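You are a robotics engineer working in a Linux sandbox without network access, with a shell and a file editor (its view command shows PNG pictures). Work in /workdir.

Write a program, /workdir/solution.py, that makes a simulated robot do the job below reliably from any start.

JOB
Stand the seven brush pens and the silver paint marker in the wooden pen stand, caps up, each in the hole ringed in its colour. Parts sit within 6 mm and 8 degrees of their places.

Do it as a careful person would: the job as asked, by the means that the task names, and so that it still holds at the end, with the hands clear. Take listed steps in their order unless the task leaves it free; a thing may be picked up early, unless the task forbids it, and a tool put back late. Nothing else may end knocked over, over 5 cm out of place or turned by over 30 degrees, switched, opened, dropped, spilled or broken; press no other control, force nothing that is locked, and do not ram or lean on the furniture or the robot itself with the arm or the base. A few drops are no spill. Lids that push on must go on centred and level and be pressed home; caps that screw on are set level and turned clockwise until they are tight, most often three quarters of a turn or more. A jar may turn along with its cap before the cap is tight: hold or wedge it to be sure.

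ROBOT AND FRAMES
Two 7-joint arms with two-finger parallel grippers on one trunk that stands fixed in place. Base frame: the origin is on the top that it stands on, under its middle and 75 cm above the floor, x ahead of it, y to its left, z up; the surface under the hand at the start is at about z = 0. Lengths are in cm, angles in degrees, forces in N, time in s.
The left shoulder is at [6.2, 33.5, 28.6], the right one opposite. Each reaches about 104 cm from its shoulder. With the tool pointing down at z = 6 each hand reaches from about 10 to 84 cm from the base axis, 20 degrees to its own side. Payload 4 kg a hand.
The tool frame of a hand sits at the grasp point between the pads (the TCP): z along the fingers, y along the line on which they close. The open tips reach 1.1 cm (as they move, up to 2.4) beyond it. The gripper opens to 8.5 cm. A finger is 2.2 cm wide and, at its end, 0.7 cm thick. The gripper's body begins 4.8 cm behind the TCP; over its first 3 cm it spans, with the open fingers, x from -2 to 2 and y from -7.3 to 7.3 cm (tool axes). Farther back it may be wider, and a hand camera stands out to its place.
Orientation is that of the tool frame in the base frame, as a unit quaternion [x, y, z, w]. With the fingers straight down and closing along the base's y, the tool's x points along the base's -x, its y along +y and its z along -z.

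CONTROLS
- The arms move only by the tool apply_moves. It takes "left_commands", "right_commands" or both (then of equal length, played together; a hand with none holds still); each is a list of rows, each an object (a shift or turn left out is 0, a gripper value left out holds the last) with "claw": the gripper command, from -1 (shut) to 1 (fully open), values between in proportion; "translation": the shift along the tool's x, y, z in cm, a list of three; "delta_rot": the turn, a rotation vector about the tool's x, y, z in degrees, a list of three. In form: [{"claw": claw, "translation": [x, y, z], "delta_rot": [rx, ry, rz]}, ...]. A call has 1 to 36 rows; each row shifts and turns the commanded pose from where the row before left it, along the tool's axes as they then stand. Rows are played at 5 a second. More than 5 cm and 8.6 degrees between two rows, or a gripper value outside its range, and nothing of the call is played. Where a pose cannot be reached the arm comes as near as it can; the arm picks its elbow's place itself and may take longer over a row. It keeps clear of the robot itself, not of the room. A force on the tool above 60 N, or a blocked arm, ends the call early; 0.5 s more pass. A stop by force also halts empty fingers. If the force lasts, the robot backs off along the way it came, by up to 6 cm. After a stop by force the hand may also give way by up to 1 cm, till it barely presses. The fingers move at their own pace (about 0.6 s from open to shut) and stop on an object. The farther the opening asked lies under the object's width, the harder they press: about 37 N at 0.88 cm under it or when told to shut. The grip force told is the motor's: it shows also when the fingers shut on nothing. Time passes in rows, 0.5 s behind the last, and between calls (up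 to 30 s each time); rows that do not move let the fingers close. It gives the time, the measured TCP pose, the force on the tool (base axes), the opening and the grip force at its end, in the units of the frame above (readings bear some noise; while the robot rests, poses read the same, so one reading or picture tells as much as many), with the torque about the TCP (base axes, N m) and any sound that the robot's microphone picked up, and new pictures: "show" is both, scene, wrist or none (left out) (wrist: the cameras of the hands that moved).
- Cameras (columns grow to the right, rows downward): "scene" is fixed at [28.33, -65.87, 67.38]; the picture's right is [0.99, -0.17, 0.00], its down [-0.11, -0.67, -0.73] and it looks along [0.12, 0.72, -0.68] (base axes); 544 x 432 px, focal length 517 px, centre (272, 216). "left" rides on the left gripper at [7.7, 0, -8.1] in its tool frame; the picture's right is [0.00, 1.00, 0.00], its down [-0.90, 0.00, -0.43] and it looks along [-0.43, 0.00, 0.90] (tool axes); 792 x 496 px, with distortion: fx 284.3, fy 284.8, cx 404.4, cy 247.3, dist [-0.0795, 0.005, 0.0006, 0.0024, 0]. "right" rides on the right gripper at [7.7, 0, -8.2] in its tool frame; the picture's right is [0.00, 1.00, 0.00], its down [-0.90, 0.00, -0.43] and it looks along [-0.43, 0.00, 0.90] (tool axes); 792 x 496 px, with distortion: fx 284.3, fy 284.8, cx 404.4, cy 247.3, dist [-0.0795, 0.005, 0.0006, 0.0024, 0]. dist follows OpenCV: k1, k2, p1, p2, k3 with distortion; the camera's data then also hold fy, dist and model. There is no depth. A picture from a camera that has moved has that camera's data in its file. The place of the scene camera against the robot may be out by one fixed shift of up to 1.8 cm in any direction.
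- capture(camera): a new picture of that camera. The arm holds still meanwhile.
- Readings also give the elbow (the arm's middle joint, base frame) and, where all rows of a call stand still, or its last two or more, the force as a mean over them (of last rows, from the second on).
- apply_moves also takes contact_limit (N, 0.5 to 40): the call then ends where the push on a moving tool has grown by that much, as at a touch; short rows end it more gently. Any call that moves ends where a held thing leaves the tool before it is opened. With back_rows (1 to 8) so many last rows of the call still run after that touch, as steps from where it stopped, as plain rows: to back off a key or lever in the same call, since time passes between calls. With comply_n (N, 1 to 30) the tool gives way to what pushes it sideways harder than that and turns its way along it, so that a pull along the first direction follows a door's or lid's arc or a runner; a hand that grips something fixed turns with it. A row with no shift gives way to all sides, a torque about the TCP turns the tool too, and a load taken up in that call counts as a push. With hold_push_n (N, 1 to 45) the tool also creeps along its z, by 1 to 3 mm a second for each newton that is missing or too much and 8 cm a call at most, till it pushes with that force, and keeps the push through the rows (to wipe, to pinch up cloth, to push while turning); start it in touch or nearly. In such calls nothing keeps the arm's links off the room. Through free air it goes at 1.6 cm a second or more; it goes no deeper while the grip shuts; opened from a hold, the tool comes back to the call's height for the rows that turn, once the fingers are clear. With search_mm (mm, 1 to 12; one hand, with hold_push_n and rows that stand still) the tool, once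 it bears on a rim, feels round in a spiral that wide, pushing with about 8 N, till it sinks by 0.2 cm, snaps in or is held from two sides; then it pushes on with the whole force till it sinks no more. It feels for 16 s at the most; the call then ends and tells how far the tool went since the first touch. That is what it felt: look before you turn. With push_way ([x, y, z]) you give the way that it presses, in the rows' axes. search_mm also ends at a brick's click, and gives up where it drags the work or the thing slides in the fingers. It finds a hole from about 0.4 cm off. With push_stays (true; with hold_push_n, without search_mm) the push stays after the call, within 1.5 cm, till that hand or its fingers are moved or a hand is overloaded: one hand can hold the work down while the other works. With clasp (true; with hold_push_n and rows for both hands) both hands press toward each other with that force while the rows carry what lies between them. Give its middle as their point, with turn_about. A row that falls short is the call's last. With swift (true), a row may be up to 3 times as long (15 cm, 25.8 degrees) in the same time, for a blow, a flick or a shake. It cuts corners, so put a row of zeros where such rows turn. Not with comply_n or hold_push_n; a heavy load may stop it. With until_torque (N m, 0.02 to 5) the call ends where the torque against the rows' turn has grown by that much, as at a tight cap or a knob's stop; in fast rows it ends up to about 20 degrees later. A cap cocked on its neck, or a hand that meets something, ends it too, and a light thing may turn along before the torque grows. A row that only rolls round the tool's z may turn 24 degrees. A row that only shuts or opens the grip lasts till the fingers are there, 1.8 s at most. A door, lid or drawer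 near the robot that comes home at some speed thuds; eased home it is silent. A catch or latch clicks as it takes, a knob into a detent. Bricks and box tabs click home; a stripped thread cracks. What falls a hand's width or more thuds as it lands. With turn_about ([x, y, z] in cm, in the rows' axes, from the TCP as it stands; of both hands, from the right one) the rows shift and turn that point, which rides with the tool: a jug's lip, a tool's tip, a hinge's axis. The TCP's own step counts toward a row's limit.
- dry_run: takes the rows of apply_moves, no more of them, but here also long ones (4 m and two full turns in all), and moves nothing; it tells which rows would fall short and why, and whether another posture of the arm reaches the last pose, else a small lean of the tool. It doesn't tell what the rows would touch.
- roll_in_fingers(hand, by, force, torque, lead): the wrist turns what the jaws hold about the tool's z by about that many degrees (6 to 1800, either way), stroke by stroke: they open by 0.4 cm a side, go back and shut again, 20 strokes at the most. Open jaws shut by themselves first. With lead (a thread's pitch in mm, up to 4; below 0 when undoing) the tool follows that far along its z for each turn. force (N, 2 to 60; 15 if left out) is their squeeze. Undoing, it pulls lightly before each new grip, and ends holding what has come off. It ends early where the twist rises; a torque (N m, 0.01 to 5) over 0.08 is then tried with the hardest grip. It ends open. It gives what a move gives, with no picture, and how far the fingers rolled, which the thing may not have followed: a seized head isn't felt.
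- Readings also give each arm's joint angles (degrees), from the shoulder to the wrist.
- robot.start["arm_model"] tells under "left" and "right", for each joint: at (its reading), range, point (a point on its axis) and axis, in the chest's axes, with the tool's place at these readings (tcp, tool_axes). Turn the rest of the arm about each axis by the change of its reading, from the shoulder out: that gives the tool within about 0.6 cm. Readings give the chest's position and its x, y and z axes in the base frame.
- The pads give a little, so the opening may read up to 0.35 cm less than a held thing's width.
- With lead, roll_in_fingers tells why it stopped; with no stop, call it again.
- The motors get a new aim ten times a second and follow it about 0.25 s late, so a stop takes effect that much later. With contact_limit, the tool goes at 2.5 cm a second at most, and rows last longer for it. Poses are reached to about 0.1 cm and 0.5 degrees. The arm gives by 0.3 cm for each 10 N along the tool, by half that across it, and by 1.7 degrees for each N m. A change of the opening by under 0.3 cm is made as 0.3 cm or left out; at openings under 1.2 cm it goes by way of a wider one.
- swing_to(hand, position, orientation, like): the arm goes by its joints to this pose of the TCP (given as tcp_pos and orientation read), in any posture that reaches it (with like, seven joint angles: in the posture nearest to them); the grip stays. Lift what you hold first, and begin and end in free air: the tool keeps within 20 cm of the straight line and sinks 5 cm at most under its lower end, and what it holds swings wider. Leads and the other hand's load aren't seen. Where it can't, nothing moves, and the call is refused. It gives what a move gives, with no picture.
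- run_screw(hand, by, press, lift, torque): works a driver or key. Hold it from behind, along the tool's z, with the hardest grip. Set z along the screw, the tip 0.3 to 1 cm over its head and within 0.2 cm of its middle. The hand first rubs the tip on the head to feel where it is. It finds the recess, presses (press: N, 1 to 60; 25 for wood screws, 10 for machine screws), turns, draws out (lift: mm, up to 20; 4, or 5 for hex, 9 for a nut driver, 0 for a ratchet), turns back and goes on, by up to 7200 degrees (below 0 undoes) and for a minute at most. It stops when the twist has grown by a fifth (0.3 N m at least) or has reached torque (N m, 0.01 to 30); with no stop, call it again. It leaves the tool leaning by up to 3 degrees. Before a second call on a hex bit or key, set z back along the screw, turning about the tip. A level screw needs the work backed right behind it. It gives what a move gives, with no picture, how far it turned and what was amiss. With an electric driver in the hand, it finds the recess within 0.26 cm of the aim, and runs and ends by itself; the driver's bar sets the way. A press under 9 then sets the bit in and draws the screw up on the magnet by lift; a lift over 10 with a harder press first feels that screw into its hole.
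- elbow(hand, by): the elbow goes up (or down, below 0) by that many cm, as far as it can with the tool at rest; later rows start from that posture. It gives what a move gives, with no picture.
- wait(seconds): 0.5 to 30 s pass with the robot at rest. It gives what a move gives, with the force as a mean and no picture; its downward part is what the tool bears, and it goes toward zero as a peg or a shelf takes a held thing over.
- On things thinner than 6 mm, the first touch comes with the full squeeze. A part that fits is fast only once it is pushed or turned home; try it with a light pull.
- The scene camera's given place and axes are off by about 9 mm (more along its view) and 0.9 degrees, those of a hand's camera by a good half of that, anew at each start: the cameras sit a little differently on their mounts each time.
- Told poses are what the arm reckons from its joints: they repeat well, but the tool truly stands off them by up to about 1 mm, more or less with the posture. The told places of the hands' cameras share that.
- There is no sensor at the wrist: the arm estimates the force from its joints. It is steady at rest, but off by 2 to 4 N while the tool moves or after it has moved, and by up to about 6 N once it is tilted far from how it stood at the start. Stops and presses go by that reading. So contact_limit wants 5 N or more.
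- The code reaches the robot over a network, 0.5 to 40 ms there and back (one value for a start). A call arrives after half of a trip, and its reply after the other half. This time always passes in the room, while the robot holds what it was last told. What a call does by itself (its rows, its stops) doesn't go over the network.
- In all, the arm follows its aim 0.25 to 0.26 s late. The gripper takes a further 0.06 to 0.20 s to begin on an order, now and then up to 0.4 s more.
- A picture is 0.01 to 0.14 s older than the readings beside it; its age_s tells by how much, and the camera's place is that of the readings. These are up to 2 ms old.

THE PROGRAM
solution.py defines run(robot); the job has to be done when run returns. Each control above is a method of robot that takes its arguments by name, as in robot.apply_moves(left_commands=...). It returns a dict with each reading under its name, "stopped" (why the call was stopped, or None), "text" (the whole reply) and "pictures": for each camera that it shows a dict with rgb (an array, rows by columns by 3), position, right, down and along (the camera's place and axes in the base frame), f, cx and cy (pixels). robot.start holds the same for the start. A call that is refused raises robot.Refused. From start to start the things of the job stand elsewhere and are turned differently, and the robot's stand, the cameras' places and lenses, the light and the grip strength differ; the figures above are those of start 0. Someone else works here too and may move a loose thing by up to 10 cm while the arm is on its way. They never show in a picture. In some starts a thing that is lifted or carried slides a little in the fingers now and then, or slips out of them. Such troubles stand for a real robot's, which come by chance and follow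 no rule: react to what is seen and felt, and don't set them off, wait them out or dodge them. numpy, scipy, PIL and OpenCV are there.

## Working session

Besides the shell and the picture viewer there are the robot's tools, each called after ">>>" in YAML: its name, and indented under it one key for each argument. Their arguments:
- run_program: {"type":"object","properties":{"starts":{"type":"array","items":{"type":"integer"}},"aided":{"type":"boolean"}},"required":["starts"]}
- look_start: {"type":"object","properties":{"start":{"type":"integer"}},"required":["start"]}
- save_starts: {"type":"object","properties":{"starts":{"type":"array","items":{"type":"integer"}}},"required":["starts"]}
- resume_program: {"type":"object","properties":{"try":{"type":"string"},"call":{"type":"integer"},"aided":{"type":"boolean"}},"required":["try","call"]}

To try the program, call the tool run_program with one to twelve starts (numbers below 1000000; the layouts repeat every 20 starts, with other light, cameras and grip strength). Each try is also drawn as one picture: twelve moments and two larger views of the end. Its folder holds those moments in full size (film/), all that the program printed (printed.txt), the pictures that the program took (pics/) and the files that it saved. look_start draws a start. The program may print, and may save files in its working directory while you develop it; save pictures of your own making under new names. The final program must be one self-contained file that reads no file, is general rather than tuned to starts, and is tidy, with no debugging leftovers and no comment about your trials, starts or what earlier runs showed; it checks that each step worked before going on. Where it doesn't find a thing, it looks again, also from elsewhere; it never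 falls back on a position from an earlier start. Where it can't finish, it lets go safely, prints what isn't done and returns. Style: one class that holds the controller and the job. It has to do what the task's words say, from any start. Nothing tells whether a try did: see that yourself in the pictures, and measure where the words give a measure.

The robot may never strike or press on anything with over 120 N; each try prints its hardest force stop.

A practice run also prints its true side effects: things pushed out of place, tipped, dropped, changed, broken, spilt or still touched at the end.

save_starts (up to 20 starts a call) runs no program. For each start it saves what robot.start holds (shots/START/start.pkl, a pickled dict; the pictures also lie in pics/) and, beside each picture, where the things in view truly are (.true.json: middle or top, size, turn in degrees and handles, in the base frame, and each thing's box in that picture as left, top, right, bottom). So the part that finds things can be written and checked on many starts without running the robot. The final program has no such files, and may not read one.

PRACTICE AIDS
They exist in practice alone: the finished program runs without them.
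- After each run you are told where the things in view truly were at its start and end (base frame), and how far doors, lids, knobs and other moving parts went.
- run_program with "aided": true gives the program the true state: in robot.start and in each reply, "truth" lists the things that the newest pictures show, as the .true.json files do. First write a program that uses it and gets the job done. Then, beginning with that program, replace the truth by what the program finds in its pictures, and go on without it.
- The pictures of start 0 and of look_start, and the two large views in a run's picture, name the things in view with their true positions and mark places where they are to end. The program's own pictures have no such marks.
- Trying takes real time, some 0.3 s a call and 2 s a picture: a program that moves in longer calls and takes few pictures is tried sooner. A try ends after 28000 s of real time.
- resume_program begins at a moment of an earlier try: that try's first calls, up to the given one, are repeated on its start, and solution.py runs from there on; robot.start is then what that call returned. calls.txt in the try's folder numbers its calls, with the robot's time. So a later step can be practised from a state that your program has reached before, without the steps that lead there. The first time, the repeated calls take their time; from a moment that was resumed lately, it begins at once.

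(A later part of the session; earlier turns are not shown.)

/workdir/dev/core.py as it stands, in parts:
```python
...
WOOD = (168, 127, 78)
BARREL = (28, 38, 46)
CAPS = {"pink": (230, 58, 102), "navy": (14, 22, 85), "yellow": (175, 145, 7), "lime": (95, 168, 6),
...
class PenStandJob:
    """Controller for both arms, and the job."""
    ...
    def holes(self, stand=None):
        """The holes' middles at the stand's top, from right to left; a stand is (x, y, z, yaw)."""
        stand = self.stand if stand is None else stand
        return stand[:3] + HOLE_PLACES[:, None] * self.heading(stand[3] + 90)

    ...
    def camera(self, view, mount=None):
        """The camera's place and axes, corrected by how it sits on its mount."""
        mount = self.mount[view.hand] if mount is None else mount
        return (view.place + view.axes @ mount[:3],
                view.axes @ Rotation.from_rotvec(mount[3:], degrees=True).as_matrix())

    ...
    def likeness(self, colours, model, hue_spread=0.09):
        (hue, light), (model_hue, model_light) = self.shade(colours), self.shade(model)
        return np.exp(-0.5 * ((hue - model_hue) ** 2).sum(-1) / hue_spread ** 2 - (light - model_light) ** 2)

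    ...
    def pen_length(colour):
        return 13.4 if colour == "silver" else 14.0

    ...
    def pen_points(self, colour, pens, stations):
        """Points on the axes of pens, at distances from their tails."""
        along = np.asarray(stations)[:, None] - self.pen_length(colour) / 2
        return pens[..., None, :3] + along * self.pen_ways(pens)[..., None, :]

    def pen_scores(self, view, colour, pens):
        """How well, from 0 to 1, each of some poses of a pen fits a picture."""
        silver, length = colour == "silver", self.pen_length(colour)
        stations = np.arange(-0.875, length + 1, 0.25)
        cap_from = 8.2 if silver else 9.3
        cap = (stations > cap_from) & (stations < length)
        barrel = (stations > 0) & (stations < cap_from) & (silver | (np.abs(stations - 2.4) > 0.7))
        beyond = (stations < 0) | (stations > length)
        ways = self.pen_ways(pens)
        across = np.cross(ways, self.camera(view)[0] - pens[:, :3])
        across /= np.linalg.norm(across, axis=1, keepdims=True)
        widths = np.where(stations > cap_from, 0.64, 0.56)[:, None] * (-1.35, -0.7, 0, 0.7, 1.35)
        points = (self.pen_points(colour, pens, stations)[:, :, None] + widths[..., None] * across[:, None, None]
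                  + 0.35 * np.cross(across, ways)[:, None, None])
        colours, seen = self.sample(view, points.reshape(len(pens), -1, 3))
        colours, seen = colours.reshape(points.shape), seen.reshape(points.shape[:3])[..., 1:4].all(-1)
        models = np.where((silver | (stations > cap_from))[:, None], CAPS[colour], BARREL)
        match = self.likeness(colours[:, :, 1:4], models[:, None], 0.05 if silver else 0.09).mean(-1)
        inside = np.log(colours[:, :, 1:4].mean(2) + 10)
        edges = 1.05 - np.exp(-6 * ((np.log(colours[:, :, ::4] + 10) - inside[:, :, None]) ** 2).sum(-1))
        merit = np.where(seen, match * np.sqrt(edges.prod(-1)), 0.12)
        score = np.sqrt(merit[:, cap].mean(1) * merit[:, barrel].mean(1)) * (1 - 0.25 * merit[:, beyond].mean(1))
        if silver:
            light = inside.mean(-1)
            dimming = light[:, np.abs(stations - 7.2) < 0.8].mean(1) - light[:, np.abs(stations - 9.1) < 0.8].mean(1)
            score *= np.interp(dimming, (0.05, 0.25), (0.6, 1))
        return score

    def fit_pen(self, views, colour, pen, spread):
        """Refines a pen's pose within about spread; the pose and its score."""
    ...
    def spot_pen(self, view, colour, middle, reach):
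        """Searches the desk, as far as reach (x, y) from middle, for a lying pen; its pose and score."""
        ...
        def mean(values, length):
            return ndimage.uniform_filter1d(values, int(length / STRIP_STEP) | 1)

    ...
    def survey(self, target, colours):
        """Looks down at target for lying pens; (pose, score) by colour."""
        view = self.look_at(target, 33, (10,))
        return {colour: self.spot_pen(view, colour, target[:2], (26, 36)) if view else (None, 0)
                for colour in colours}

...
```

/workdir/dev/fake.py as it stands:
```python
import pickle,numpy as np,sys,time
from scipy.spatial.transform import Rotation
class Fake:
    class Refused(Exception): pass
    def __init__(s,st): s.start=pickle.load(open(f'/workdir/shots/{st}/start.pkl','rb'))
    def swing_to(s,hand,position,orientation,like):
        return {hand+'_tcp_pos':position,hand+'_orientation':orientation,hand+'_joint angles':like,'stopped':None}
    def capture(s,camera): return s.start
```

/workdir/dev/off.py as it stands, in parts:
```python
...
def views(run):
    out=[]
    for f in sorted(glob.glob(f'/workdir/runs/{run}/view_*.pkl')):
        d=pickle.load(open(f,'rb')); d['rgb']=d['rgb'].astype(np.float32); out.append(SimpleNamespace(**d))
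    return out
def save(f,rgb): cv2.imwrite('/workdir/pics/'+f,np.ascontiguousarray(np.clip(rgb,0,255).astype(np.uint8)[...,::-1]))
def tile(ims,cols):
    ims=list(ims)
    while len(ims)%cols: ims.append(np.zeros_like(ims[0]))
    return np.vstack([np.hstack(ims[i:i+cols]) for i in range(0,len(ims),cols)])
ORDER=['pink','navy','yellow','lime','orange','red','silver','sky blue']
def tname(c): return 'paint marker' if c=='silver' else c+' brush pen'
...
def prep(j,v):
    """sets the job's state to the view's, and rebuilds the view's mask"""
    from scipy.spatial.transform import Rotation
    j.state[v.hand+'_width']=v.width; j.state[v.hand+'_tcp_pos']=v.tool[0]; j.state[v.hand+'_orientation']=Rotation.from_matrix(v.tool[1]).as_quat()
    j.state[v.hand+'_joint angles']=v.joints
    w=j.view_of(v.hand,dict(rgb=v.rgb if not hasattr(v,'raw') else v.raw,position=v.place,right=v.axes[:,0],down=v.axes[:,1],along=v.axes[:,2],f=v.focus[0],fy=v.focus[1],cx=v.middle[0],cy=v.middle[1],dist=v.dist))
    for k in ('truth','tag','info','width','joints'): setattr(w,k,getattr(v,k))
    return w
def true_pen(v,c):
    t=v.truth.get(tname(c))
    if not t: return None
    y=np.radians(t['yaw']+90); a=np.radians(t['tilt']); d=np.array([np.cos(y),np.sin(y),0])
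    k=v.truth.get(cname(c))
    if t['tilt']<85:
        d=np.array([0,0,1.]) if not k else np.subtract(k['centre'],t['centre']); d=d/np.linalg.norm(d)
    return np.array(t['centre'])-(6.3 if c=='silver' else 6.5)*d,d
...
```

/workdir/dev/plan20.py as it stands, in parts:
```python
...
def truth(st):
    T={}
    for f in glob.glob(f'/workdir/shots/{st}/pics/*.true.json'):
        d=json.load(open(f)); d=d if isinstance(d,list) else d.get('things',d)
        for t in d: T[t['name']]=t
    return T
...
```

```bash
cd /workdir; cut -c1-220 runs/012_start8/log.txt | head -120
```

```text
  41.4 stand [50.06  0.96  4.08 -0.29] {'left': array([ 0.44, -0.37, -0.59, -0.68,  0.52, -0.51]), 'right': array([-0.18, -0.05, -0.61,  0.08,  0.63,  0.26])} {'left': array([1.03, 1.04, 1.03], dtype=float32), 'right': a
  54.4 doubtful {'pink'}
  54.4 PEN pink
  54.4   find again pink
  66.5     measure_pen v 14 pink score 0.68 moved [-0.1  -0.    0.   -0.25  0.  ] err [ 0.05 -0.04 -0.02] truth ([38.8, -23.6, 0.6], 14.0, 90)
  66.5     measure_pen v 14 pink score 0.71 moved [-0.07  0.01 -0.24 -0.37  2.26] err [ 0.07 -0.02 -0.28] truth ([38.8, -23.6, 0.6], 14.0, 90)
  66.5   pick left lean 25 grasp 8.2 cost 184 [ 39.34 -23.52   0.58  13.78   0.  ]
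  76.0     pick v 15 pink score 0.77 moved [0.02 0.1  0.   0.37 0.  ] err [ 0.07  0.06 -0.02] truth ([38.8, -23.6, 0.6], 14.0, 90)
  92.2     gauge v 16 q 1.00 tail shift [ 0.06  0.03 -0.13] tilt 0.0 err [ 0.04 -0.01 -0.17] 0
  99.0     stop short by [0.08 0.04 0.62] F [-2.4, 3.2, 2.3] w 1.04 stopped in row 25 (left hand): the force on the tool changed
  99.0     let go, tail at [ 50.11 -13.02   0.51]
 111.5     stands v 17 pink score 0.47 moved [-0.    0.05  0.19 -0.   -0.19] err [-0.01 -0.1   0.19] truth ([50.0, -12.9, 7.1], 30.0, 0)
 111.5 PEN silver
 111.5   pick right lean 25 grasp 8.2 cost 127 [ 34.8   13.15   0.58 338.42   0.  ]
 116.2     pick v 18 silver score 0.87 moved [ 0.16 -0.09  0.   -0.23  0.  ] err [-0.02  0.01 -0.02] truth ([34.6, 13.2, 0.6], -22.0, 90)
 132.1     gauge v 19 q 0.93 tail shift [ 0.18 -0.11 -0.1 ] tilt 0.2 err [ 0.19 -0.13 -0.07] 1
 139.2     stop short by [0.02 0.01 0.63] F [0.0, -0.1, 1.9] w 1.12 stopped in row 25 (right hand): the force on the tool change
 139.2     let go, tail at [50.1  10.96  0.5 ]
 146.1     stands v 20 silver score 0.29 moved [-0.   -0.05  0.23 -0.   -0.4 ] err [ 0.11 -0.1   0.23] truth ([50.0, 11.0, 6.9], -30.0, 0)
 152.4     stands v 21 silver score 0.34 moved [-0.    0.17  0.34 -0.   -0.03] err [0.11 0.13 0.34] truth ([50.0, 11.0, 6.9], -30.0, 0)
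 152.4 PEN navy
 152.4   pick left lean 25 grasp 7.4 cost 132 [ 34.39 -14.91   0.58  24.59   0.  ]
 155.9     pick v 22 navy score 0.72 moved [-0.21  0.03  0.   -0.05  0.  ] err [-0.08  0.01 -0.02] truth ([33.8, -15.1, 0.6], 24.0, 90)
 171.5     gauge v 23 q 0.65 tail shift [ 0.06  0.03 -0.15] tilt -0.9 err [-0.04 -0.09 -0.07] 1
 178.8     stop short by [0.1  0.03 0.59] F [-2.2, 2.7, 0.4] w 1.04 stopped in row 25 (left hand): the force on the tool changed
 178.8     let go, tail at [50.16 -9.    0.48]
 186.2     stands v 24 navy score 0.42 moved [ 0.   -0.01 -0.14 -0.    0.23] err [ 0.31 -0.05 -0.14] truth ([49.7, -9.0, 7.1], 29.0, 2)
 186.2 PEN sky blue
 186.2   pick right lean 25 grasp 8.2 cost 147 [ 35.14  21.53   0.58 320.36   0.  ]
 194.1     pick v 25 sky blue score 0.78 moved [ 0.08 -0.03  0.   -0.28  0.  ] err [ 0.13 -0.08 -0.02] truth ([34.7, 21.9, 0.6], -40.0, 90)
 209.9     gauge v 26 q 1.00 tail shift [ 0.18 -0.11 -0.25] tilt -0.1 err [ 0.16 -0.1  -0.15] 0
 217.2     stop short by [-0.02  0.04  0.52] F [0.7, -1.9, 1.5] w 1.04 stopped in row 25 (right hand): the force on the tool change
 217.2     let go, tail at [50.12 15.01  0.4 ]
 229.9     stands v 27 sky blue score 0.53 moved [ 0.    0.01  0.21 -0.   -0.95] err [ 0.13 -0.04  0.21] truth ([50.0, 15.0, 7.1], -30.0, 0)
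 229.9 PEN yellow
 229.9   pick left lean 25 grasp 8.2 cost 126 [ 32.47 -12.16   0.58  17.85   0.  ]
 234.4     pick v 28 yellow score 0.77 moved [-0.1  0.1  0.  -0.4  0. ] err [-0.   -0.01 -0.02] truth ([31.9, -12.2, 0.6], 17.0, 90)
 250.1     gauge v 29 q 1.00 tail shift [ 0.21  0.12 -0.22] tilt -0.7 err [ 0.06  0.02 -0.12] 1
 255.0     stop short by [ 0.07 -0.04  2.61] F [-1.9, 3.5, 0.4] w 1.04 stopped in row 15 (left hand): the force on the tool changed
 273.7     let go, tail at [50.14 -4.91  0.3 ]
 281.2     stands v 30 yellow score 0.40 moved [ 0.   -0.33  0.2  -0.   -0.17] err [ 0.13 -0.17  0.2 ] truth ([49.9, -5.2, 7.1], 32.0, 2)
 281.2 PEN red
 281.2   pick right lean 25 grasp 8.2 cost 151 [30.06  9.9   0.58 -2.55  0.  ]
 289.0     pick v 31 red score 0.73 moved [ 0.   -0.09  0.    0.23  0.  ] err [ 0.16 -0.07 -0.02] truth ([29.4, 9.9, 0.6], -2.0, 90)
 305.1     gauge v 32 q 1.00 tail shift [ 0.14 -0.08 -0.03] tilt 0.1 err [ 0.1  -0.11 -0.19] 0
 312.0     let go, tail at [50.16  7.01  0.45]
 320.1     stands v 33 red score 0.37 moved [ 0.   -0.15  0.33 -0.    3.64] err [-0.11  0.05  0.33] truth ([50.2, 6.8, 7.1], -22.0, 3)
 320.1 PEN lime
 320.1   pick right lean 25 grasp 8.2 cost 258 [ 39.87   2.19   0.58 265.19   0.  ]
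 326.6     pick v 34 lime score 0.78 moved [ 0.05 -0.04  0.   -0.14  0.  ] err [ 0.06 -0.05 -0.02] truth ([39.9, 2.7, 0.6], 265.0, 90)
 343.9     gauge v 35 q 1.00 tail shift [ 0.32 -0.19 -0.15] tilt -0.5 err [ 0.17 -0.09 -0.19] 2
 350.7     stop short by [0.01 0.02 0.54] F [-0.6, 0.2, 1.9] w 1.04 stopped in row 25 (right hand): the force on the tool change
 350.7     let go, tail at [50.06 -1.03  0.42]
 357.8     stands v 36 lime score 0.38 moved [-0.   -0.18  0.19 -0.    2.78] err [-0.05  0.11  0.19] truth ([50.1, -1.3, 7.1], -30.0, 3)
 357.8 PEN orange
 357.8   pick right lean 25 grasp 8.2 cost 194 [ 41.69  -0.69   0.58 258.78   0.  ]
 364.7     pick v 37 orange score 0.71 moved [-0.27  0.15  0.   -0.08  0.  ] err [-0.08  0.05 -0.02] truth ([41.6, -0.1, 0.6], 259.0, 90)
 382.3     gauge v 38 q 0.99 tail shift [ 0.18 -0.11 -0.13] tilt -0.6 err [ 0.13 -0.1  -0.23] 0
 389.3     stop short by [0.05 0.03 0.58] F [-0.6, -1.3, 1.2] w 1.04 stopped in row 25 (right hand): the force on the tool change
 389.3     let go, tail at [50.07  3.01  0.44]
 395.8     stands v 39 orange score 0.24 moved [ 0.    0.26  0.26 -0.   -0.81] err [-0.13  0.11  0.26] truth ([50.2, 3.1, 7.1], 1.0, 2)
 397.4     stands v 40 orange score 0.28 moved [ 0.    0.4   1.   -0.    0.53] err [-0.13  0.26  1.  ] truth ([50.2, 3.1, 7.1], 1.0, 2)
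 400.1     stands v 41 orange score 0.14 moved [ 0.    0.07  0.15 -0.   -2.35] err [-0.13 -0.09  0.15] truth ([50.2, 3.1, 7.1], 1.0, 2)
Trouble: the orange pen doesn't stand in its hole.
 400.9 PEN orange
 400.9   find again orange
Trouble: the orange pen isn't to be seen.
 490.0 PEN orange
 490.0   find again orange
Trouble: the orange pen isn't to be seen.
 589.8 PEN orange
 589.8   find again orange
Trouble: the orange pen isn't to be seen.
 689.7 PEN orange
 689.7   find again orange
Trouble: the orange pen isn't to be seen.
 789.5 PEN orange
 789.5   find again orange
Trouble: the orange pen isn't to be seen.
 893.5 PEN orange
 893.5   find again orange
Trouble: the orange pen isn't to be seen.
 997.4 PEN orange
 997.4   find again orange
Trouble: the orange pen isn't to be seen.
Not done, not in the stand: orange.
```

```bash
cd /workdir; cut -c1-220 runs/012_start13/log.txt
```

```text
  53.4 stand [45.01  6.02  4.31 -0.26] {'left': array([ 0.22,  0.19,  0.58,  0.52, -0.88, -0.1 ]), 'right': array([ 0.58, -0.38,  0.3 , -0.34, -0.06,  0.2 ])} {'left': array([1.07, 1.03, 1.02], dtype=float32), 'right': a
  67.5 doubtful {'sky blue'}
  67.5 PEN sky blue
  67.5   find again sky blue
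 107.2     measure_pen v 20 sky blue score 0.68 moved [-0.08  0.03  0.    0.13  0.  ] err [-0.06  0.06 -0.02] truth ([37.0, 28.1, 0.6], 1.0, 90)
 107.2     measure_pen v 20 sky blue score 0.71 moved [ 0.04  0.01  0.05 -0.02  0.07] err [0.01 0.05 0.16] truth ([37.0, 28.1, 0.6], 1.0, 90)
 107.2   bring round sky blue
Trouble: the sky blue pen is out of reach.
 108.8 PEN silver
 108.8   pick right lean 25 grasp 8.2 cost 187 [ 29.89  18.1    0.58 338.38   0.  ]
 116.7     pick v 21 silver score 0.86 moved [-0.07 -0.01  0.   -0.79  0.  ] err [-0.14  0.04 -0.02] truth ([29.6, 18.2, 0.6], -22.0, 90)
 132.2     gauge v 22 q 0.85 tail shift [-0.04  0.    0.38] tilt 0.5 err [-0.07 -0.03  0.21] 1
 139.6     stop short by [0.01 0.   0.67] F [3.4, 0.9, 1.4] w 1.12 stopped in row 25 (right hand): the force on the tool change
 139.6     let go, tail at [45.1  16.01  0.79]
 152.7     stands v 23 silver score 0.34 moved [ 0.   -0.07  0.16 -0.   -0.76] err [ 0.05 -0.05  0.16] truth ([45.0, 16.0, 6.9], 0.0, 0)
 152.7 PEN yellow
 152.7   pick left lean 25 grasp 8.2 cost 151 [27.53 -7.1   0.58 17.52  0.  ]
 156.9     pick v 24 yellow score 0.79 moved [-0.    0.15  0.   -0.11  0.  ] err [ 0.15  0.09 -0.02] truth ([26.9, -7.2, 0.6], 17.0, 90)
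 173.3     gauge v 25 q 1.00 tail shift [-0.15 -0.09 -0.05] tilt 0.2 err [-0.14  0.01  0.11] 0
 178.3     stop short by [-0.01 -0.04  2.67] F [-3.7, -0.9, -2.4] w 1.02 stopped in row 14 (left hand): the force on the tool changed
 182.7     let go, tail at [45.13 -0.06  0.73]
 190.1     stands v 26 yellow score 0.43 moved [ 0.   -0.07  0.32 -0.   -1.18] err [-0.02  0.04  0.32] truth ([45.0, -0.1, 7.1], 31.0, 0)
 190.1 PEN lime
 190.1   pick right lean 25 grasp 7.4 cost 240 [ 34.99   7.05   0.58 265.6    0.  ]
 198.2     pick v 27 lime score 0.79 moved [-0.13  0.04  0.   -0.72  0.  ] err [ 0.   -0.11 -0.02] truth ([34.9, 7.7, 0.6], 265.0, 90)
 216.8     gauge v 28 q 0.99 tail shift [-0.01  0.   -0.1 ] tilt -0.7 err [-0.06  0.    0.03] 1
 223.9     stop short by [0.02 0.05 0.5 ] F [3.0, 0.6, 0.7] w 1.02 stopped in row 25 (right hand): the force on the tool change
 223.9     let go, tail at [45.05  4.08  0.62]
 230.8     stands v 29 lime score 0.40 moved [ 0.   -0.02  0.1  -0.    2.01] err [0.2  0.02 0.1 ] truth ([44.8, 4.0, 7.1], -14.0, 2)
 230.8 PEN orange
 230.8   pick right lean 20 grasp 8.2 cost 218 [ 37.07   3.81   0.58 255.23   0.  ]
 238.2     pick v 30 orange score 0.72 moved [-0.18  0.06  0.   -1.37  0.  ] err [-0.07 -0.15 -0.02] truth ([37.1, 4.5, 0.6], 254.0, 90)
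 253.2     gauge v 31 q 1.00 tail shift [-0.17  0.05 -0.2 ] tilt -0.3 err [-0.16  0.06  0.02] 1
 258.2     stop short by [-0.04  0.08  2.57] F [3.7, 0.6, -0.6] w 1.02 stopped in row 15 (right hand): the force on the tool change
 276.9     let go, tail at [44.76  8.03  0.54]
 284.7     stands v 32 orange score 0.35 moved [-0.   -0.2   0.17 -0.   -0.71] err [ 0.22 -0.18  0.17] truth ([44.8, 8.0, 7.1], -16.0, 2)
 284.7 PEN sky blue
 284.7   bring round sky blue
 284.7   pick right lean 0 grasp 7.0 cost 120 [37.44 28.16  0.58  0.91  0.  ]
 291.6     pick v 33 sky blue score 0.83 moved [ 0.08 -0.01  0.   -0.23  0.  ] err [ 0.02  0.04 -0.02] truth ([37.0, 28.1, 0.6], 1.0, 90)
 310.7     let go, tail at [35.49 14.1   0.66]
 313.0   pick right lean 25 grasp 8.2 cost 189 [ 34.86   7.09   0.58 264.88   0.  ]
 321.3     pick v 34 sky blue score 0.79 moved [ 0.03 -0.07  0.   -0.11  0.  ] err [ 0.03 -0.18 -0.02] truth ([34.9, 7.7, 0.6], 265.0, 90)
 339.7     gauge v 35 q 0.99 tail shift [ 0.02  0.   -0.15] tilt -0.6 err [-0.06  0.02  0.07] 0
 344.7     stop short by [-0.04 -0.03  2.57] F [3.3, 0.9, 0.4] w 1.02 stopped in row 15 (right hand): the force on the tool change
 363.2     let go, tail at [44.91 19.93  0.49]
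 377.3     stands v 36 sky blue score 0.59 moved [ 0.    0.24  0.66 -0.   -1.55] err [-0.13  0.05  0.66] truth ([45.2, 20.2, 7.1], 16.0, 3)
 377.3 PEN navy
 377.3   pick left lean 25 grasp 8.2 cost 203 [29.42 -9.88  0.58 24.72  0.  ]
 381.1     pick v 37 navy score 0.76 moved [-0.02  0.21  0.    0.67  0.  ] err [ 0.15  0.21 -0.02] truth ([28.8, -10.1, 0.6], 25.0, 90)
 396.8     gauge v 38 q 1.00 tail shift [-0.36 -0.1  -0.15] tilt 1.2 err [-0.17 -0.08  0.18] 1
 401.7     stop short by [-0.05 -0.03  2.7 ] F [-2.0, -0.7, -4.7] w 1.02 stopped in row 15 (left hand): the force on the tool changed
 420.4     let go, tail at [44.73 -4.17  0.65]
 427.9     stands v 39 navy score 0.31 moved [ 0.   -0.01  0.39 -0.   -1.32] err [-0.04 -0.01  0.39] truth ([45.0, -4.0, 7.1], 18.0, 0)
 429.6     stands v 40 navy score 0.35 moved [ 0.    0.18  0.68 -0.    2.45] err [-0.04  0.22  0.68] truth ([45.0, -4.0, 7.1], 18.0, 0)
 429.6 PEN pink
 429.6   pick left lean 25 grasp 8.2 cost 134 [ 26.04 -13.25   0.58  13.78   0.  ]
 432.9     pick v 41 pink score 0.76 moved [0.12 0.15 0.   1.55 0.  ] err [ 0.28  0.07 -0.02] truth ([25.4, -13.3, 0.6], 15.0, 90)
 450.1     gauge v 42 q 0.99 tail shift [-0.08 -0.02 -0.12] tilt -0.5 err [-0.11  0.01  0.09] 0
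 456.9     stop short by [-0.11 -0.11  0.62] F [-1.9, -1.2, 0.1] w 1.02 stopped in row 25 (left hand): the force on the tool changed
 456.9     let go, tail at [44.85 -8.09  0.74]
 464.3     stands v 43 pink score 0.45 moved [ 0.    0.23  0.48 -0.   -3.98] err [0.04 0.02 0.48] truth ([44.9, -7.8, 7.1], 16.0, 2)
 464.3 PEN red
 464.3   pick right lean 25 grasp 8.2 cost 173 [ 23.32  16.37   0.58 349.75   0.  ]
 472.2     pick v 44 red score 0.73 moved [ 0.09  0.04  0.   -0.43  0.  ] err [ 0.21  0.01 -0.02] truth ([22.7, 16.5, 0.6], -10.0, 90)
 489.1     gauge v 45 q 0.95 tail shift [-0.13 -0.   -0.23] tilt -0.4 err [-0.08  0.01 -0.04] 0
 494.2     stop short by [-0.08  0.    2.53] F [3.4, 0.0, -0.3] w 1.02 stopped in row 16 (right hand): the force on the tool change
 497.7     let go, tail at [45.03 12.02  0.63]
 509.9     stands v 46 red score 0.42 moved [-0.    0.05  0.54 -0.    2.45] err [-0.07  0.09  0.54] truth ([45.1, 12.0, 7.1], 1.0, 0)
 511.1     stands v 47 pink score 0.40 moved [ 0.    0.37  0.47 -0.    0.64] err [0.04 0.19 0.47] truth ([44.9, -7.8, 7.1], 16.0, 2)
 511.1     stands v 47 silver score 0.29 moved [ 0.    0.29 -0.16 -0.    0.28] err [ 0.05  0.31 -0.16] truth ([45.0, 16.0, 6.9], 0.0, 0)
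 511.1     stands v 47 red score 0.40 moved [-0.   -0.    0.08 -0.   -1.28] err [-0.07  0.01  0.08] truth ([45.1, 12.0, 7.1], 1.0, 0)
 511.1     stands v 47 navy score 0.36 moved [ 0.   -0.05  0.28 -0.   -0.9 ] err [-0.04 -0.04  0.28] truth ([45.0, -4.0, 7.1], 18.0, 0)
 511.1     stands v 47 lime score 0.42 moved [ 0.    0.02  0.19 -0.   -2.29] err [0.2  0.01 0.19] truth ([44.8, 4.0, 7.1], -14.0, 2)
 511.1     stands v 47 sky blue score 0.51 moved [ 0.    0.22  0.46 -0.   -2.01] err [-0.13  0.02  0.46] truth ([45.2, 20.2, 7.1], 16.0, 3)
 511.1     stands v 47 orange score 0.39 moved [-0.    0.11  0.09 -0.   -3.45] err [0.21 0.1  0.09] truth ([44.8, 8.0, 7.1], -16.0, 2)
 511.1     stands v 47 yellow score 0.35 moved [ 0.   -0.07  0.34 -0.   -1.1 ] err [-0.02  0.04  0.34] truth ([45.0, -0.1, 7.1], 31.0, 0)
 513.6     stands v 48 silver score 0.23 moved [ 0.    0.26  0.09 -0.   -0.9 ] err [0.05 0.27 0.09] truth ([45.0, 16.0, 6.9], 0.0, 0)
 516.8     stands v 49 silver score 0.33 moved [ 0.    0.21  0.02 -0.   -1.11] err [0.05 0.22 0.02] truth ([45.0, 16.0, 6.9], 0.0, 0)
All eight pens stand in their holes.
```

```bash
cd /workdir/dev; cat > /tmp/v1.py <<'E'
import sys; sys.path[:0]=['/workdir/dev']
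from off import *
A=views('012_start8'); B=views('012_start13')
save('a1.png',tile([A[39].rgb,A[40].rgb,A[41].rgb,B[47].rgb,A[10].rgb,A[11].rgb,B[10].rgb,B[11].rgb],2))
E
python /tmp/v1.py
```

```text
(no output)
```

View /workdir/pics/a1.png

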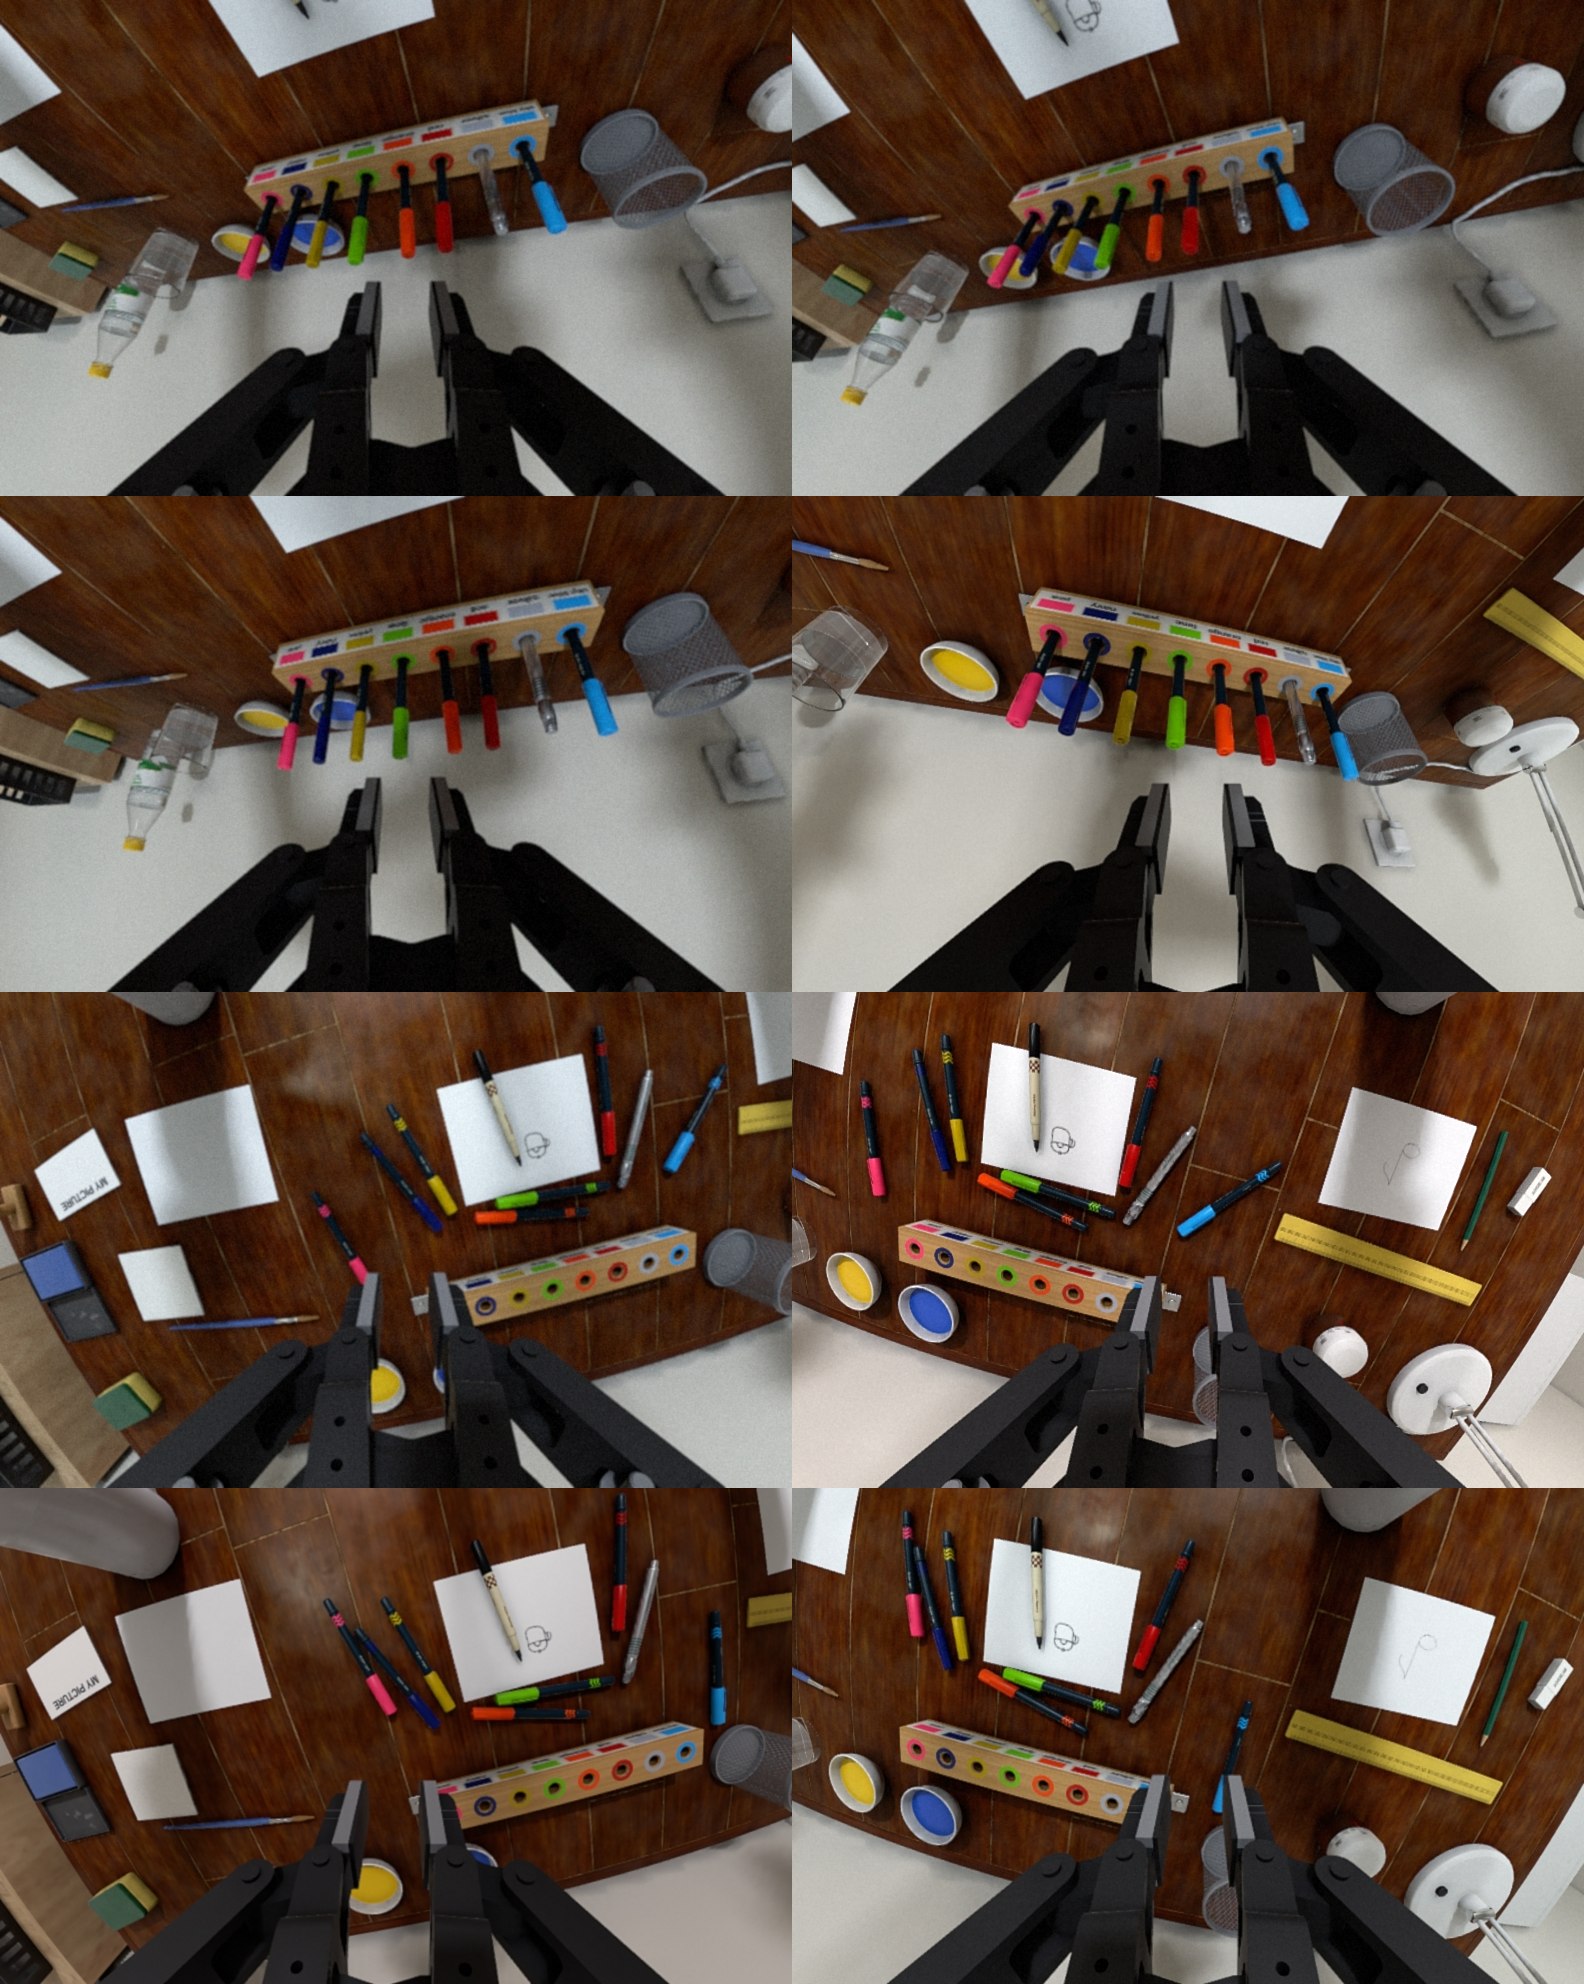

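```bash
cd /workdir/dev; python - <<'E'
s=open('core.py').read()
s=s.replace("BARREL = (28, 38, 46)","BARREL = (21, 28, 34)")
s=s.replace('''        return np.exp(-0.5 * ((hue - model_hue) ** 2).sum(-1) / hue_spread ** 2 - (light - model_light) ** 2)''',
'''        return np.exp(-0.5 * (((hue - model_hue) ** 2).sum(-1) / hue_spread ** 2 + (light - model_light) ** 2))''')
s=s.replace('''        barrel = (stations > 0) & (stations < cap_from) & (silver | (np.abs(stations - 2.4) > 0.7))
        beyond = (stations < 0) | (stations > length)
''','''        upright = pens[0, 4] > 75
        barrel = (stations > 4 * upright) & (stations < cap_from) & (silver | (np.abs(stations - 2.4) > 0.7))
        beyond = (stations < 0) | (stations > length)
''')
s=s.replace("0.05 if silver else 0.09).mean(-1)","0.05 if silver and not upright else 0.09).mean(-1)")
s=s.replace('''        if silver:
            light = inside.mean(-1)''','''        if silver and not upright:
            light = inside.mean(-1)''')
s=s.replace("target[:2], (26, 36))","target[:2], (26, 46))")
open('core.py','w').write(s)
E
cat >> off.py <<'E'
def adopt(j,u):
    j.mount[u.hand]=u.mount; j.stand=u.stand; j.gain[u.hand]=u.info['gain']; j.hole_of={c:i for i,c in enumerate(ORDER)}
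    return prep(j,u)
E
cat > dbg10.py <<'E'
from off import *
from core import *
R={}
for run in sys.argv[1:]:
    V=views(run); j=PenStandJob(fake.Fake(0))
    for i,u in enumerate(V):
        if u.tag!='inspect': continue
        v=adopt(j,u)
        for c in ORDER:
            seated=np.array([*j.holes()[j.hole_of[c],:2],0.6+j.pen_length(c)/2,j.stand[3]+90,90])
            pen,sc=j.fit_pen([v],c,seated,(0,0.25,0.5,0,2.5))
            t=u.truth.get(tname(c)); up=bool(t and t['tilt']<20)
            R.setdefault((c,up),[]).append(sc)
            if up and (abs(pen[2]-seated[2])>0.9): print(run,i,c,pen-seated,sc)
for k in sorted(R): print(k,np.sort(R[k])[:12] if k[1] else np.sort(R[k])[::-1][:6])
E
python dbg10.py 012_start8 012_start13
```

```text
012_start8 24 silver [-0.    0.24  1.48 -0.    1.59] 0.6252361
012_start8 30 silver [-0.   -0.1   2.   -0.   -1.57] 0.61381686
012_start8 36 silver [-0.   -0.08  1.62 -0.   -0.77] 0.5900041
012_start8 39 silver [-0.   -0.01  2.28 -0.   -1.  ] 0.61340266
012_start8 40 orange [ 0.    0.39  0.99 -0.    0.61] 0.45219624
012_start13 26 silver [ 0.    0.23  2.14 -0.    3.03] 0.6343044
012_start13 29 silver [ 0.   -0.    1.73 -0.   -0.69] 0.5551664
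012_start13 36 silver [ 0.    0.05  1.16 -0.   -0.55] 0.5880772
012_start13 39 silver [ 0.    0.11  1.86 -0.   -2.21] 0.6461596
012_start13 43 silver [ 0.    0.21  1.65 -0.   -0.21] 0.6022595
012_start13 46 silver [ 0.    0.    1.52 -0.   -0.86] 0.587351
012_start13 47 silver [ 0.    0.11  2.36 -0.   -1.23] 0.64400595
('lime', False) [0.02 0.01 0.01 0.   0.   0.  ]
('lime', True) [0.5  0.55 0.58 0.59 0.6  0.6  0.61 0.62 0.62 0.62 0.62 0.62]
('navy', False) [0.16 0.12 0.11 0.1  0.09 0.09]
('navy', True) [0.38 0.4  0.44 0.44 0.46 0.46 0.47 0.48 0.49 0.5  0.52 0.53]
('orange', False) [0.02 0.02 0.01 0.01 0.01 0.01]
('orange', True) [0.31 0.33 0.44 0.45 0.46 0.5  0.52 0.52 0.53 0.56 0.58 0.58]
('pink', False) [0.05 0.04 0.03 0.02 0.02 0.02]
('pink', True) [0.49 0.49 0.52 0.53 0.53 0.55 0.58 0.58 0.58 0.58 0.61 0.62]
('red', False) [0. 0. 0. 0. 0. 0.]
('red', True) [0.42 0.55 0.55 0.56 0.56 0.59 0.59 0.6  0.65]
('silver', False) [0.11]
('silver', True) [0.47 0.51 0.56 0.56 0.58 0.59 0.59 0.59 0.59 0.59 0.6  0.6 ]
('sky blue', False) [0.07 0.03 0.01 0.01 0.01 0.01]
('sky blue', True) [0.63 0.67 0.67 0.67 0.68 0.68 0.68 0.7  0.7  0.7  0.71 0.71]
('yellow', False) [0.04 0.04 0.02 0.02 0.02 0.01]
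('yellow', True) [0.44 0.47 0.49 0.51 0.52 0.52 0.53 0.55 0.56 0.56 0.57 0.61]
```

```bash
cd /workdir/dev; cat > dbg11.py <<'E'
from off import *
from core import *
run=sys.argv[1]; V=views(run); j=PenStandJob(fake.Fake(0))
for i in map(int,sys.argv[2:]):
    u=V[i]; v=adopt(j,u); out=[]
    eye=j.camera(v)[0]
    for c in ORDER:
        pen,sc=j.spot_pen(v,c,eye[:2],(26,46)); tp=true_pen(u,c)
        ok=tp is not None and pen is not None and np.linalg.norm(j.pen_points(c,pen,[0])[0]-tp[0])<1.5
        out.append(f"{c[:3]} {sc:.2f}"+('' if ok else 'F'+(str(pen[:2].round().astype(int)) if sc>0.3 else '')))
    print(run,i,u.tag,eye.round(),' '.join(out),flush=True)
E
export OMP_NUM_THREADS=1 OPENBLAS_NUM_THREADS=1; (python dbg11.py 012_start8 10 11 12 13 14 15 18 22 25 42 43 44 45 46 47 48 49 > /tmp/p1.txt 2>&1 & python dbg11.py 012_start13 10 11 12 13 14 15 16 17 18 19 20 21 24 27 30 > /tmp/p2.txt 2>&1; python dbg11.py 012_start8 50 51 52 53 54 55 56 57 >> /tmp/p2.txt; wait); cat /tmp/p1.txt /tmp/p2.txt
```

```text
012_start8 10 survey [ 32. -14.  34.] pin 0.34F[ 38 -24] nav 0.71 yel 0.76 lim 0.76 ora 0.70 red 0.75 sil 0.83 sky 0.75
012_start8 11 survey [32. 17. 33.] pin 0.70 nav 0.60 yel 0.77 lim 0.87 ora 0.82 red 0.80 sil 0.88 sky 0.87
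012_start8 12 survey [33.  0. 33.] pin 0.78 nav 0.73 yel 0.80 lim 0.82 ora 0.82 red 0.82 sil 0.84 sky 0.82
012_start8 13 measure_pen [ 38. -28.  30.] pin 0.79 nav 0.62 yel 0.72 lim 0.72 ora 0.66 red 0.54 sil 0.68 sky 0.28F
012_start8 14 measure_pen [ 36. -18.  30.] pin 0.75 nav 0.73 yel 0.79 lim 0.77 ora 0.71 red 0.69 sil 0.78 sky 0.72
012_start8 15 pick [ 37. -24.  20.] pin 0.81 nav 0.61 yel 0.70 lim 0.75 ora 0.71 red 0.43F[42 -1] sil 0.51F[ 25 -53] sky 0.20F
012_start8 18 pick [33. 14. 20.] pin 0.31F[30 10] nav 0.27 yel 0.46 lim 0.00F ora 0.28F red 0.35 sil 0.90 sky 0.51
012_start8 22 pick [ 31. -16.  20.] pin 0.27F nav 0.79 yel 0.22F lim 0.00F ora 0.33F[30 10] red 0.50 sil 0.44F[ 31 -38] sky 0.31F[35 23]
012_start8 25 pick [33. 23. 20.] pin 0.16F nav 0.00F yel 0.14F lim 0.00F ora 0.26F red 0.14F sil 0.45F[26 32] sky 0.82
012_start8 42 survey [33.  2. 33.] pin 0.12F nav 0.00F yel 0.21F lim 0.38F[54 -2] ora 0.30F red 0.00F sil 0.42F[ 40 -45] sky 0.54F[54 18]
012_start8 43 survey [ 33. -22.  34.] pin 0.21F nav 0.36F[54 -6] yel 0.41 lim 0.41 ora 0.39F[55 11] red 0.48F[55 15] sil 0.40F[ 24 -53] sky 0.28F
012_start8 44 survey [33. 25. 33.] pin 0.30F nav 0.43F[ 55 -19] yel 0.51F[ 55 -14] lim 0.54F[55 -9] ora 0.39 red 0.48 sil 0.39F[48  9] sky 0.18F
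012_start8 45 survey [ 33. -44.  34.] pin 0.17F nav 0.22F yel 0.13F lim 0.00F ora 0.23F red 0.00F sil 0.48F[26 -2] sky 0.26F
012_start8 46 survey [53. -2. 33.] pin 0.20F nav 0.19F yel 0.22F lim 0.17F ora 0.28F red 0.17F sil 0.49F[71 -9] sky 0.30F
012_start8 47 survey [ 52. -26.  34.] pin 0.18F nav 0.17 yel 0.20F lim 0.00F ora 0.26F red 0.00F sil 0.66F[ 71 -49] sky 0.23F
012_start8 48 survey [51. 22. 33.] pin 0.12F nav 0.00F yel 0.17F lim 0.00F ora 0.18F red 0.16F sil 0.55F[71 24] sky 0.37F[50 15]
012_start8 49 survey [21.  1. 33.] pin 0.12F nav 0.00F yel 0.12F lim 0.00F ora 0.17F red 0.00F sil 0.56F[-1 34] sky 0.16F
012_start13 10 survey [27. -9. 33.] pin 0.85 nav 0.76 yel 0.81 lim 0.80 ora 0.75 red 0.73 sil 0.77 sky 0.70
012_start13 11 survey [27. 22. 32.] pin 0.73 nav 0.69 yel 0.77 lim 0.85 ora 0.83 red 0.79 sil 0.90 sky 0.35
012_start13 12 survey [28.  6. 32.] pin 0.76 nav 0.79 yel 0.81 lim 0.81 ora 0.82 red 0.81 sil 0.79 sky 0.27
012_start13 13 survey [ 28. -16.  33.] pin 0.85 nav 0.77 yel 0.78 lim 0.77 ora 0.72 red 0.69 sil 0.77 sky 0.67
012_start13 14 survey [28. 30. 32.] pin 0.70 nav 0.65 yel 0.73 lim 0.83 ora 0.77 red 0.75 sil 0.85 sky 0.30F[37 28]
012_start13 15 survey [ 28. -37.  33.] pin 0.75 nav 0.64 yel 0.69 lim 0.61 ora 0.68 red 0.35F[37  3] sil 0.48F[21  3] sky 0.24F
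012_start13 16 survey [47.  9. 33.] pin 0.68 nav 0.52 yel 0.56 lim 0.57 ora 0.69 red 0.36F[37  4] sil 0.60 sky 0.17F
012_start13 17 survey [ 48. -15.  33.] pin 0.75 nav 0.61 yel 0.71 lim 0.21F ora 0.31 red 0.19F sil 0.51F[ 66 -13] sky 0.13F
012_start13 18 survey [47. 28. 32.] pin 0.15F nav 0.00F yel 0.17F lim 0.00F ora 0.15F red 0.12F sil 0.84 sky 0.86
012_start13 19 measure_pen [35. 23. 29.] pin 0.44 nav 0.54 yel 0.61 lim 0.81 ora 0.84 red 0.60 sil 0.88 sky 0.75
012_start13 20 measure_pen [35. 33. 29.] pin 0.27F nav 0.28 yel 0.53 lim 0.76 ora 0.79 red 0.45 sil 0.83 sky 0.84
012_start13 21 pick [28. 20. 19.] pin 0.60 nav 0.34F[ 29 -11] yel 0.54 lim 0.00F ora 0.26F red 0.61 sil 0.90 sky 0.30F[36 28]
012_start13 24 pick [25. -8. 19.] pin 0.34 nav 0.26 yel 0.83 lim 0.00F ora 0.29F red 0.73 sil 0.50F[21  3] sky 0.23F
012_start13 27 pick [36. 11. 19.] pin 0.32F[23 17] nav 0.00F yel 0.12F lim 0.85 ora 0.40F[35  4] red 0.66 sil 0.49F[44 15] sky 0.18F
012_start13 30 pick [38.  7. 19.] pin 0.40F[23 17] nav 0.19F yel 0.25F lim 0.31F[59 -7] ora 0.77 red 0.68 sil 0.57F[65 10] sky 0.10F
012_start8 50 survey [ 21. -22.  34.] pin 0.12F nav 0.00F yel 0.12F lim 0.00F ora 0.17F red 0.00F sil 0.51F[25  0] sky 0.16F
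012_start8 51 survey [21. 25. 33.] pin 0.10F nav 0.00F yel 0.16F lim 0.00F ora 0.18F red 0.00F sil 0.52F[19 41] sky 0.00F
012_start8 52 survey [ 21. -44.  34.] pin 0.16F nav 0.19F yel 0.12F lim 0.00F ora 0.27F red 0.00F sil 0.48F[26  0] sky 0.25F
012_start8 53 survey [33.  2. 34.] pin 0.00F nav 0.10F yel 0.20F lim 0.37F[54 -2] ora 0.30F red 0.00F sil 0.45F[ 18 -40] sky 0.52F[54 18]
012_start8 54 survey [ 33. -22.  34.] pin 0.21F nav 0.37F[54 -6] yel 0.41 lim 0.46 ora 0.41F[56 11] red 0.46F[55 15] sil 0.42F[48 14] sky 0.29F
012_start8 55 survey [33. 25. 33.] pin 0.31F[ 53 -13] nav 0.42F[ 55 -19] yel 0.55F[ 55 -14] lim 0.54F[55 -9] ora 0.44 red 0.48 sil 0.44F[26 32] sky 0.19F
012_start8 56 survey [ 33. -44.  34.] pin 0.17F nav 0.21F yel 0.13F lim 0.00F ora 0.23F red 0.00F sil 0.49F[26  0] sky 0.27F
012_start8 57 survey [53. -2. 33.] pin 0.21F nav 0.20F yel 0.22F lim 0.17F ora 0.29F red 0.19F sil 0.52F[71  9] sky 0.25F
```

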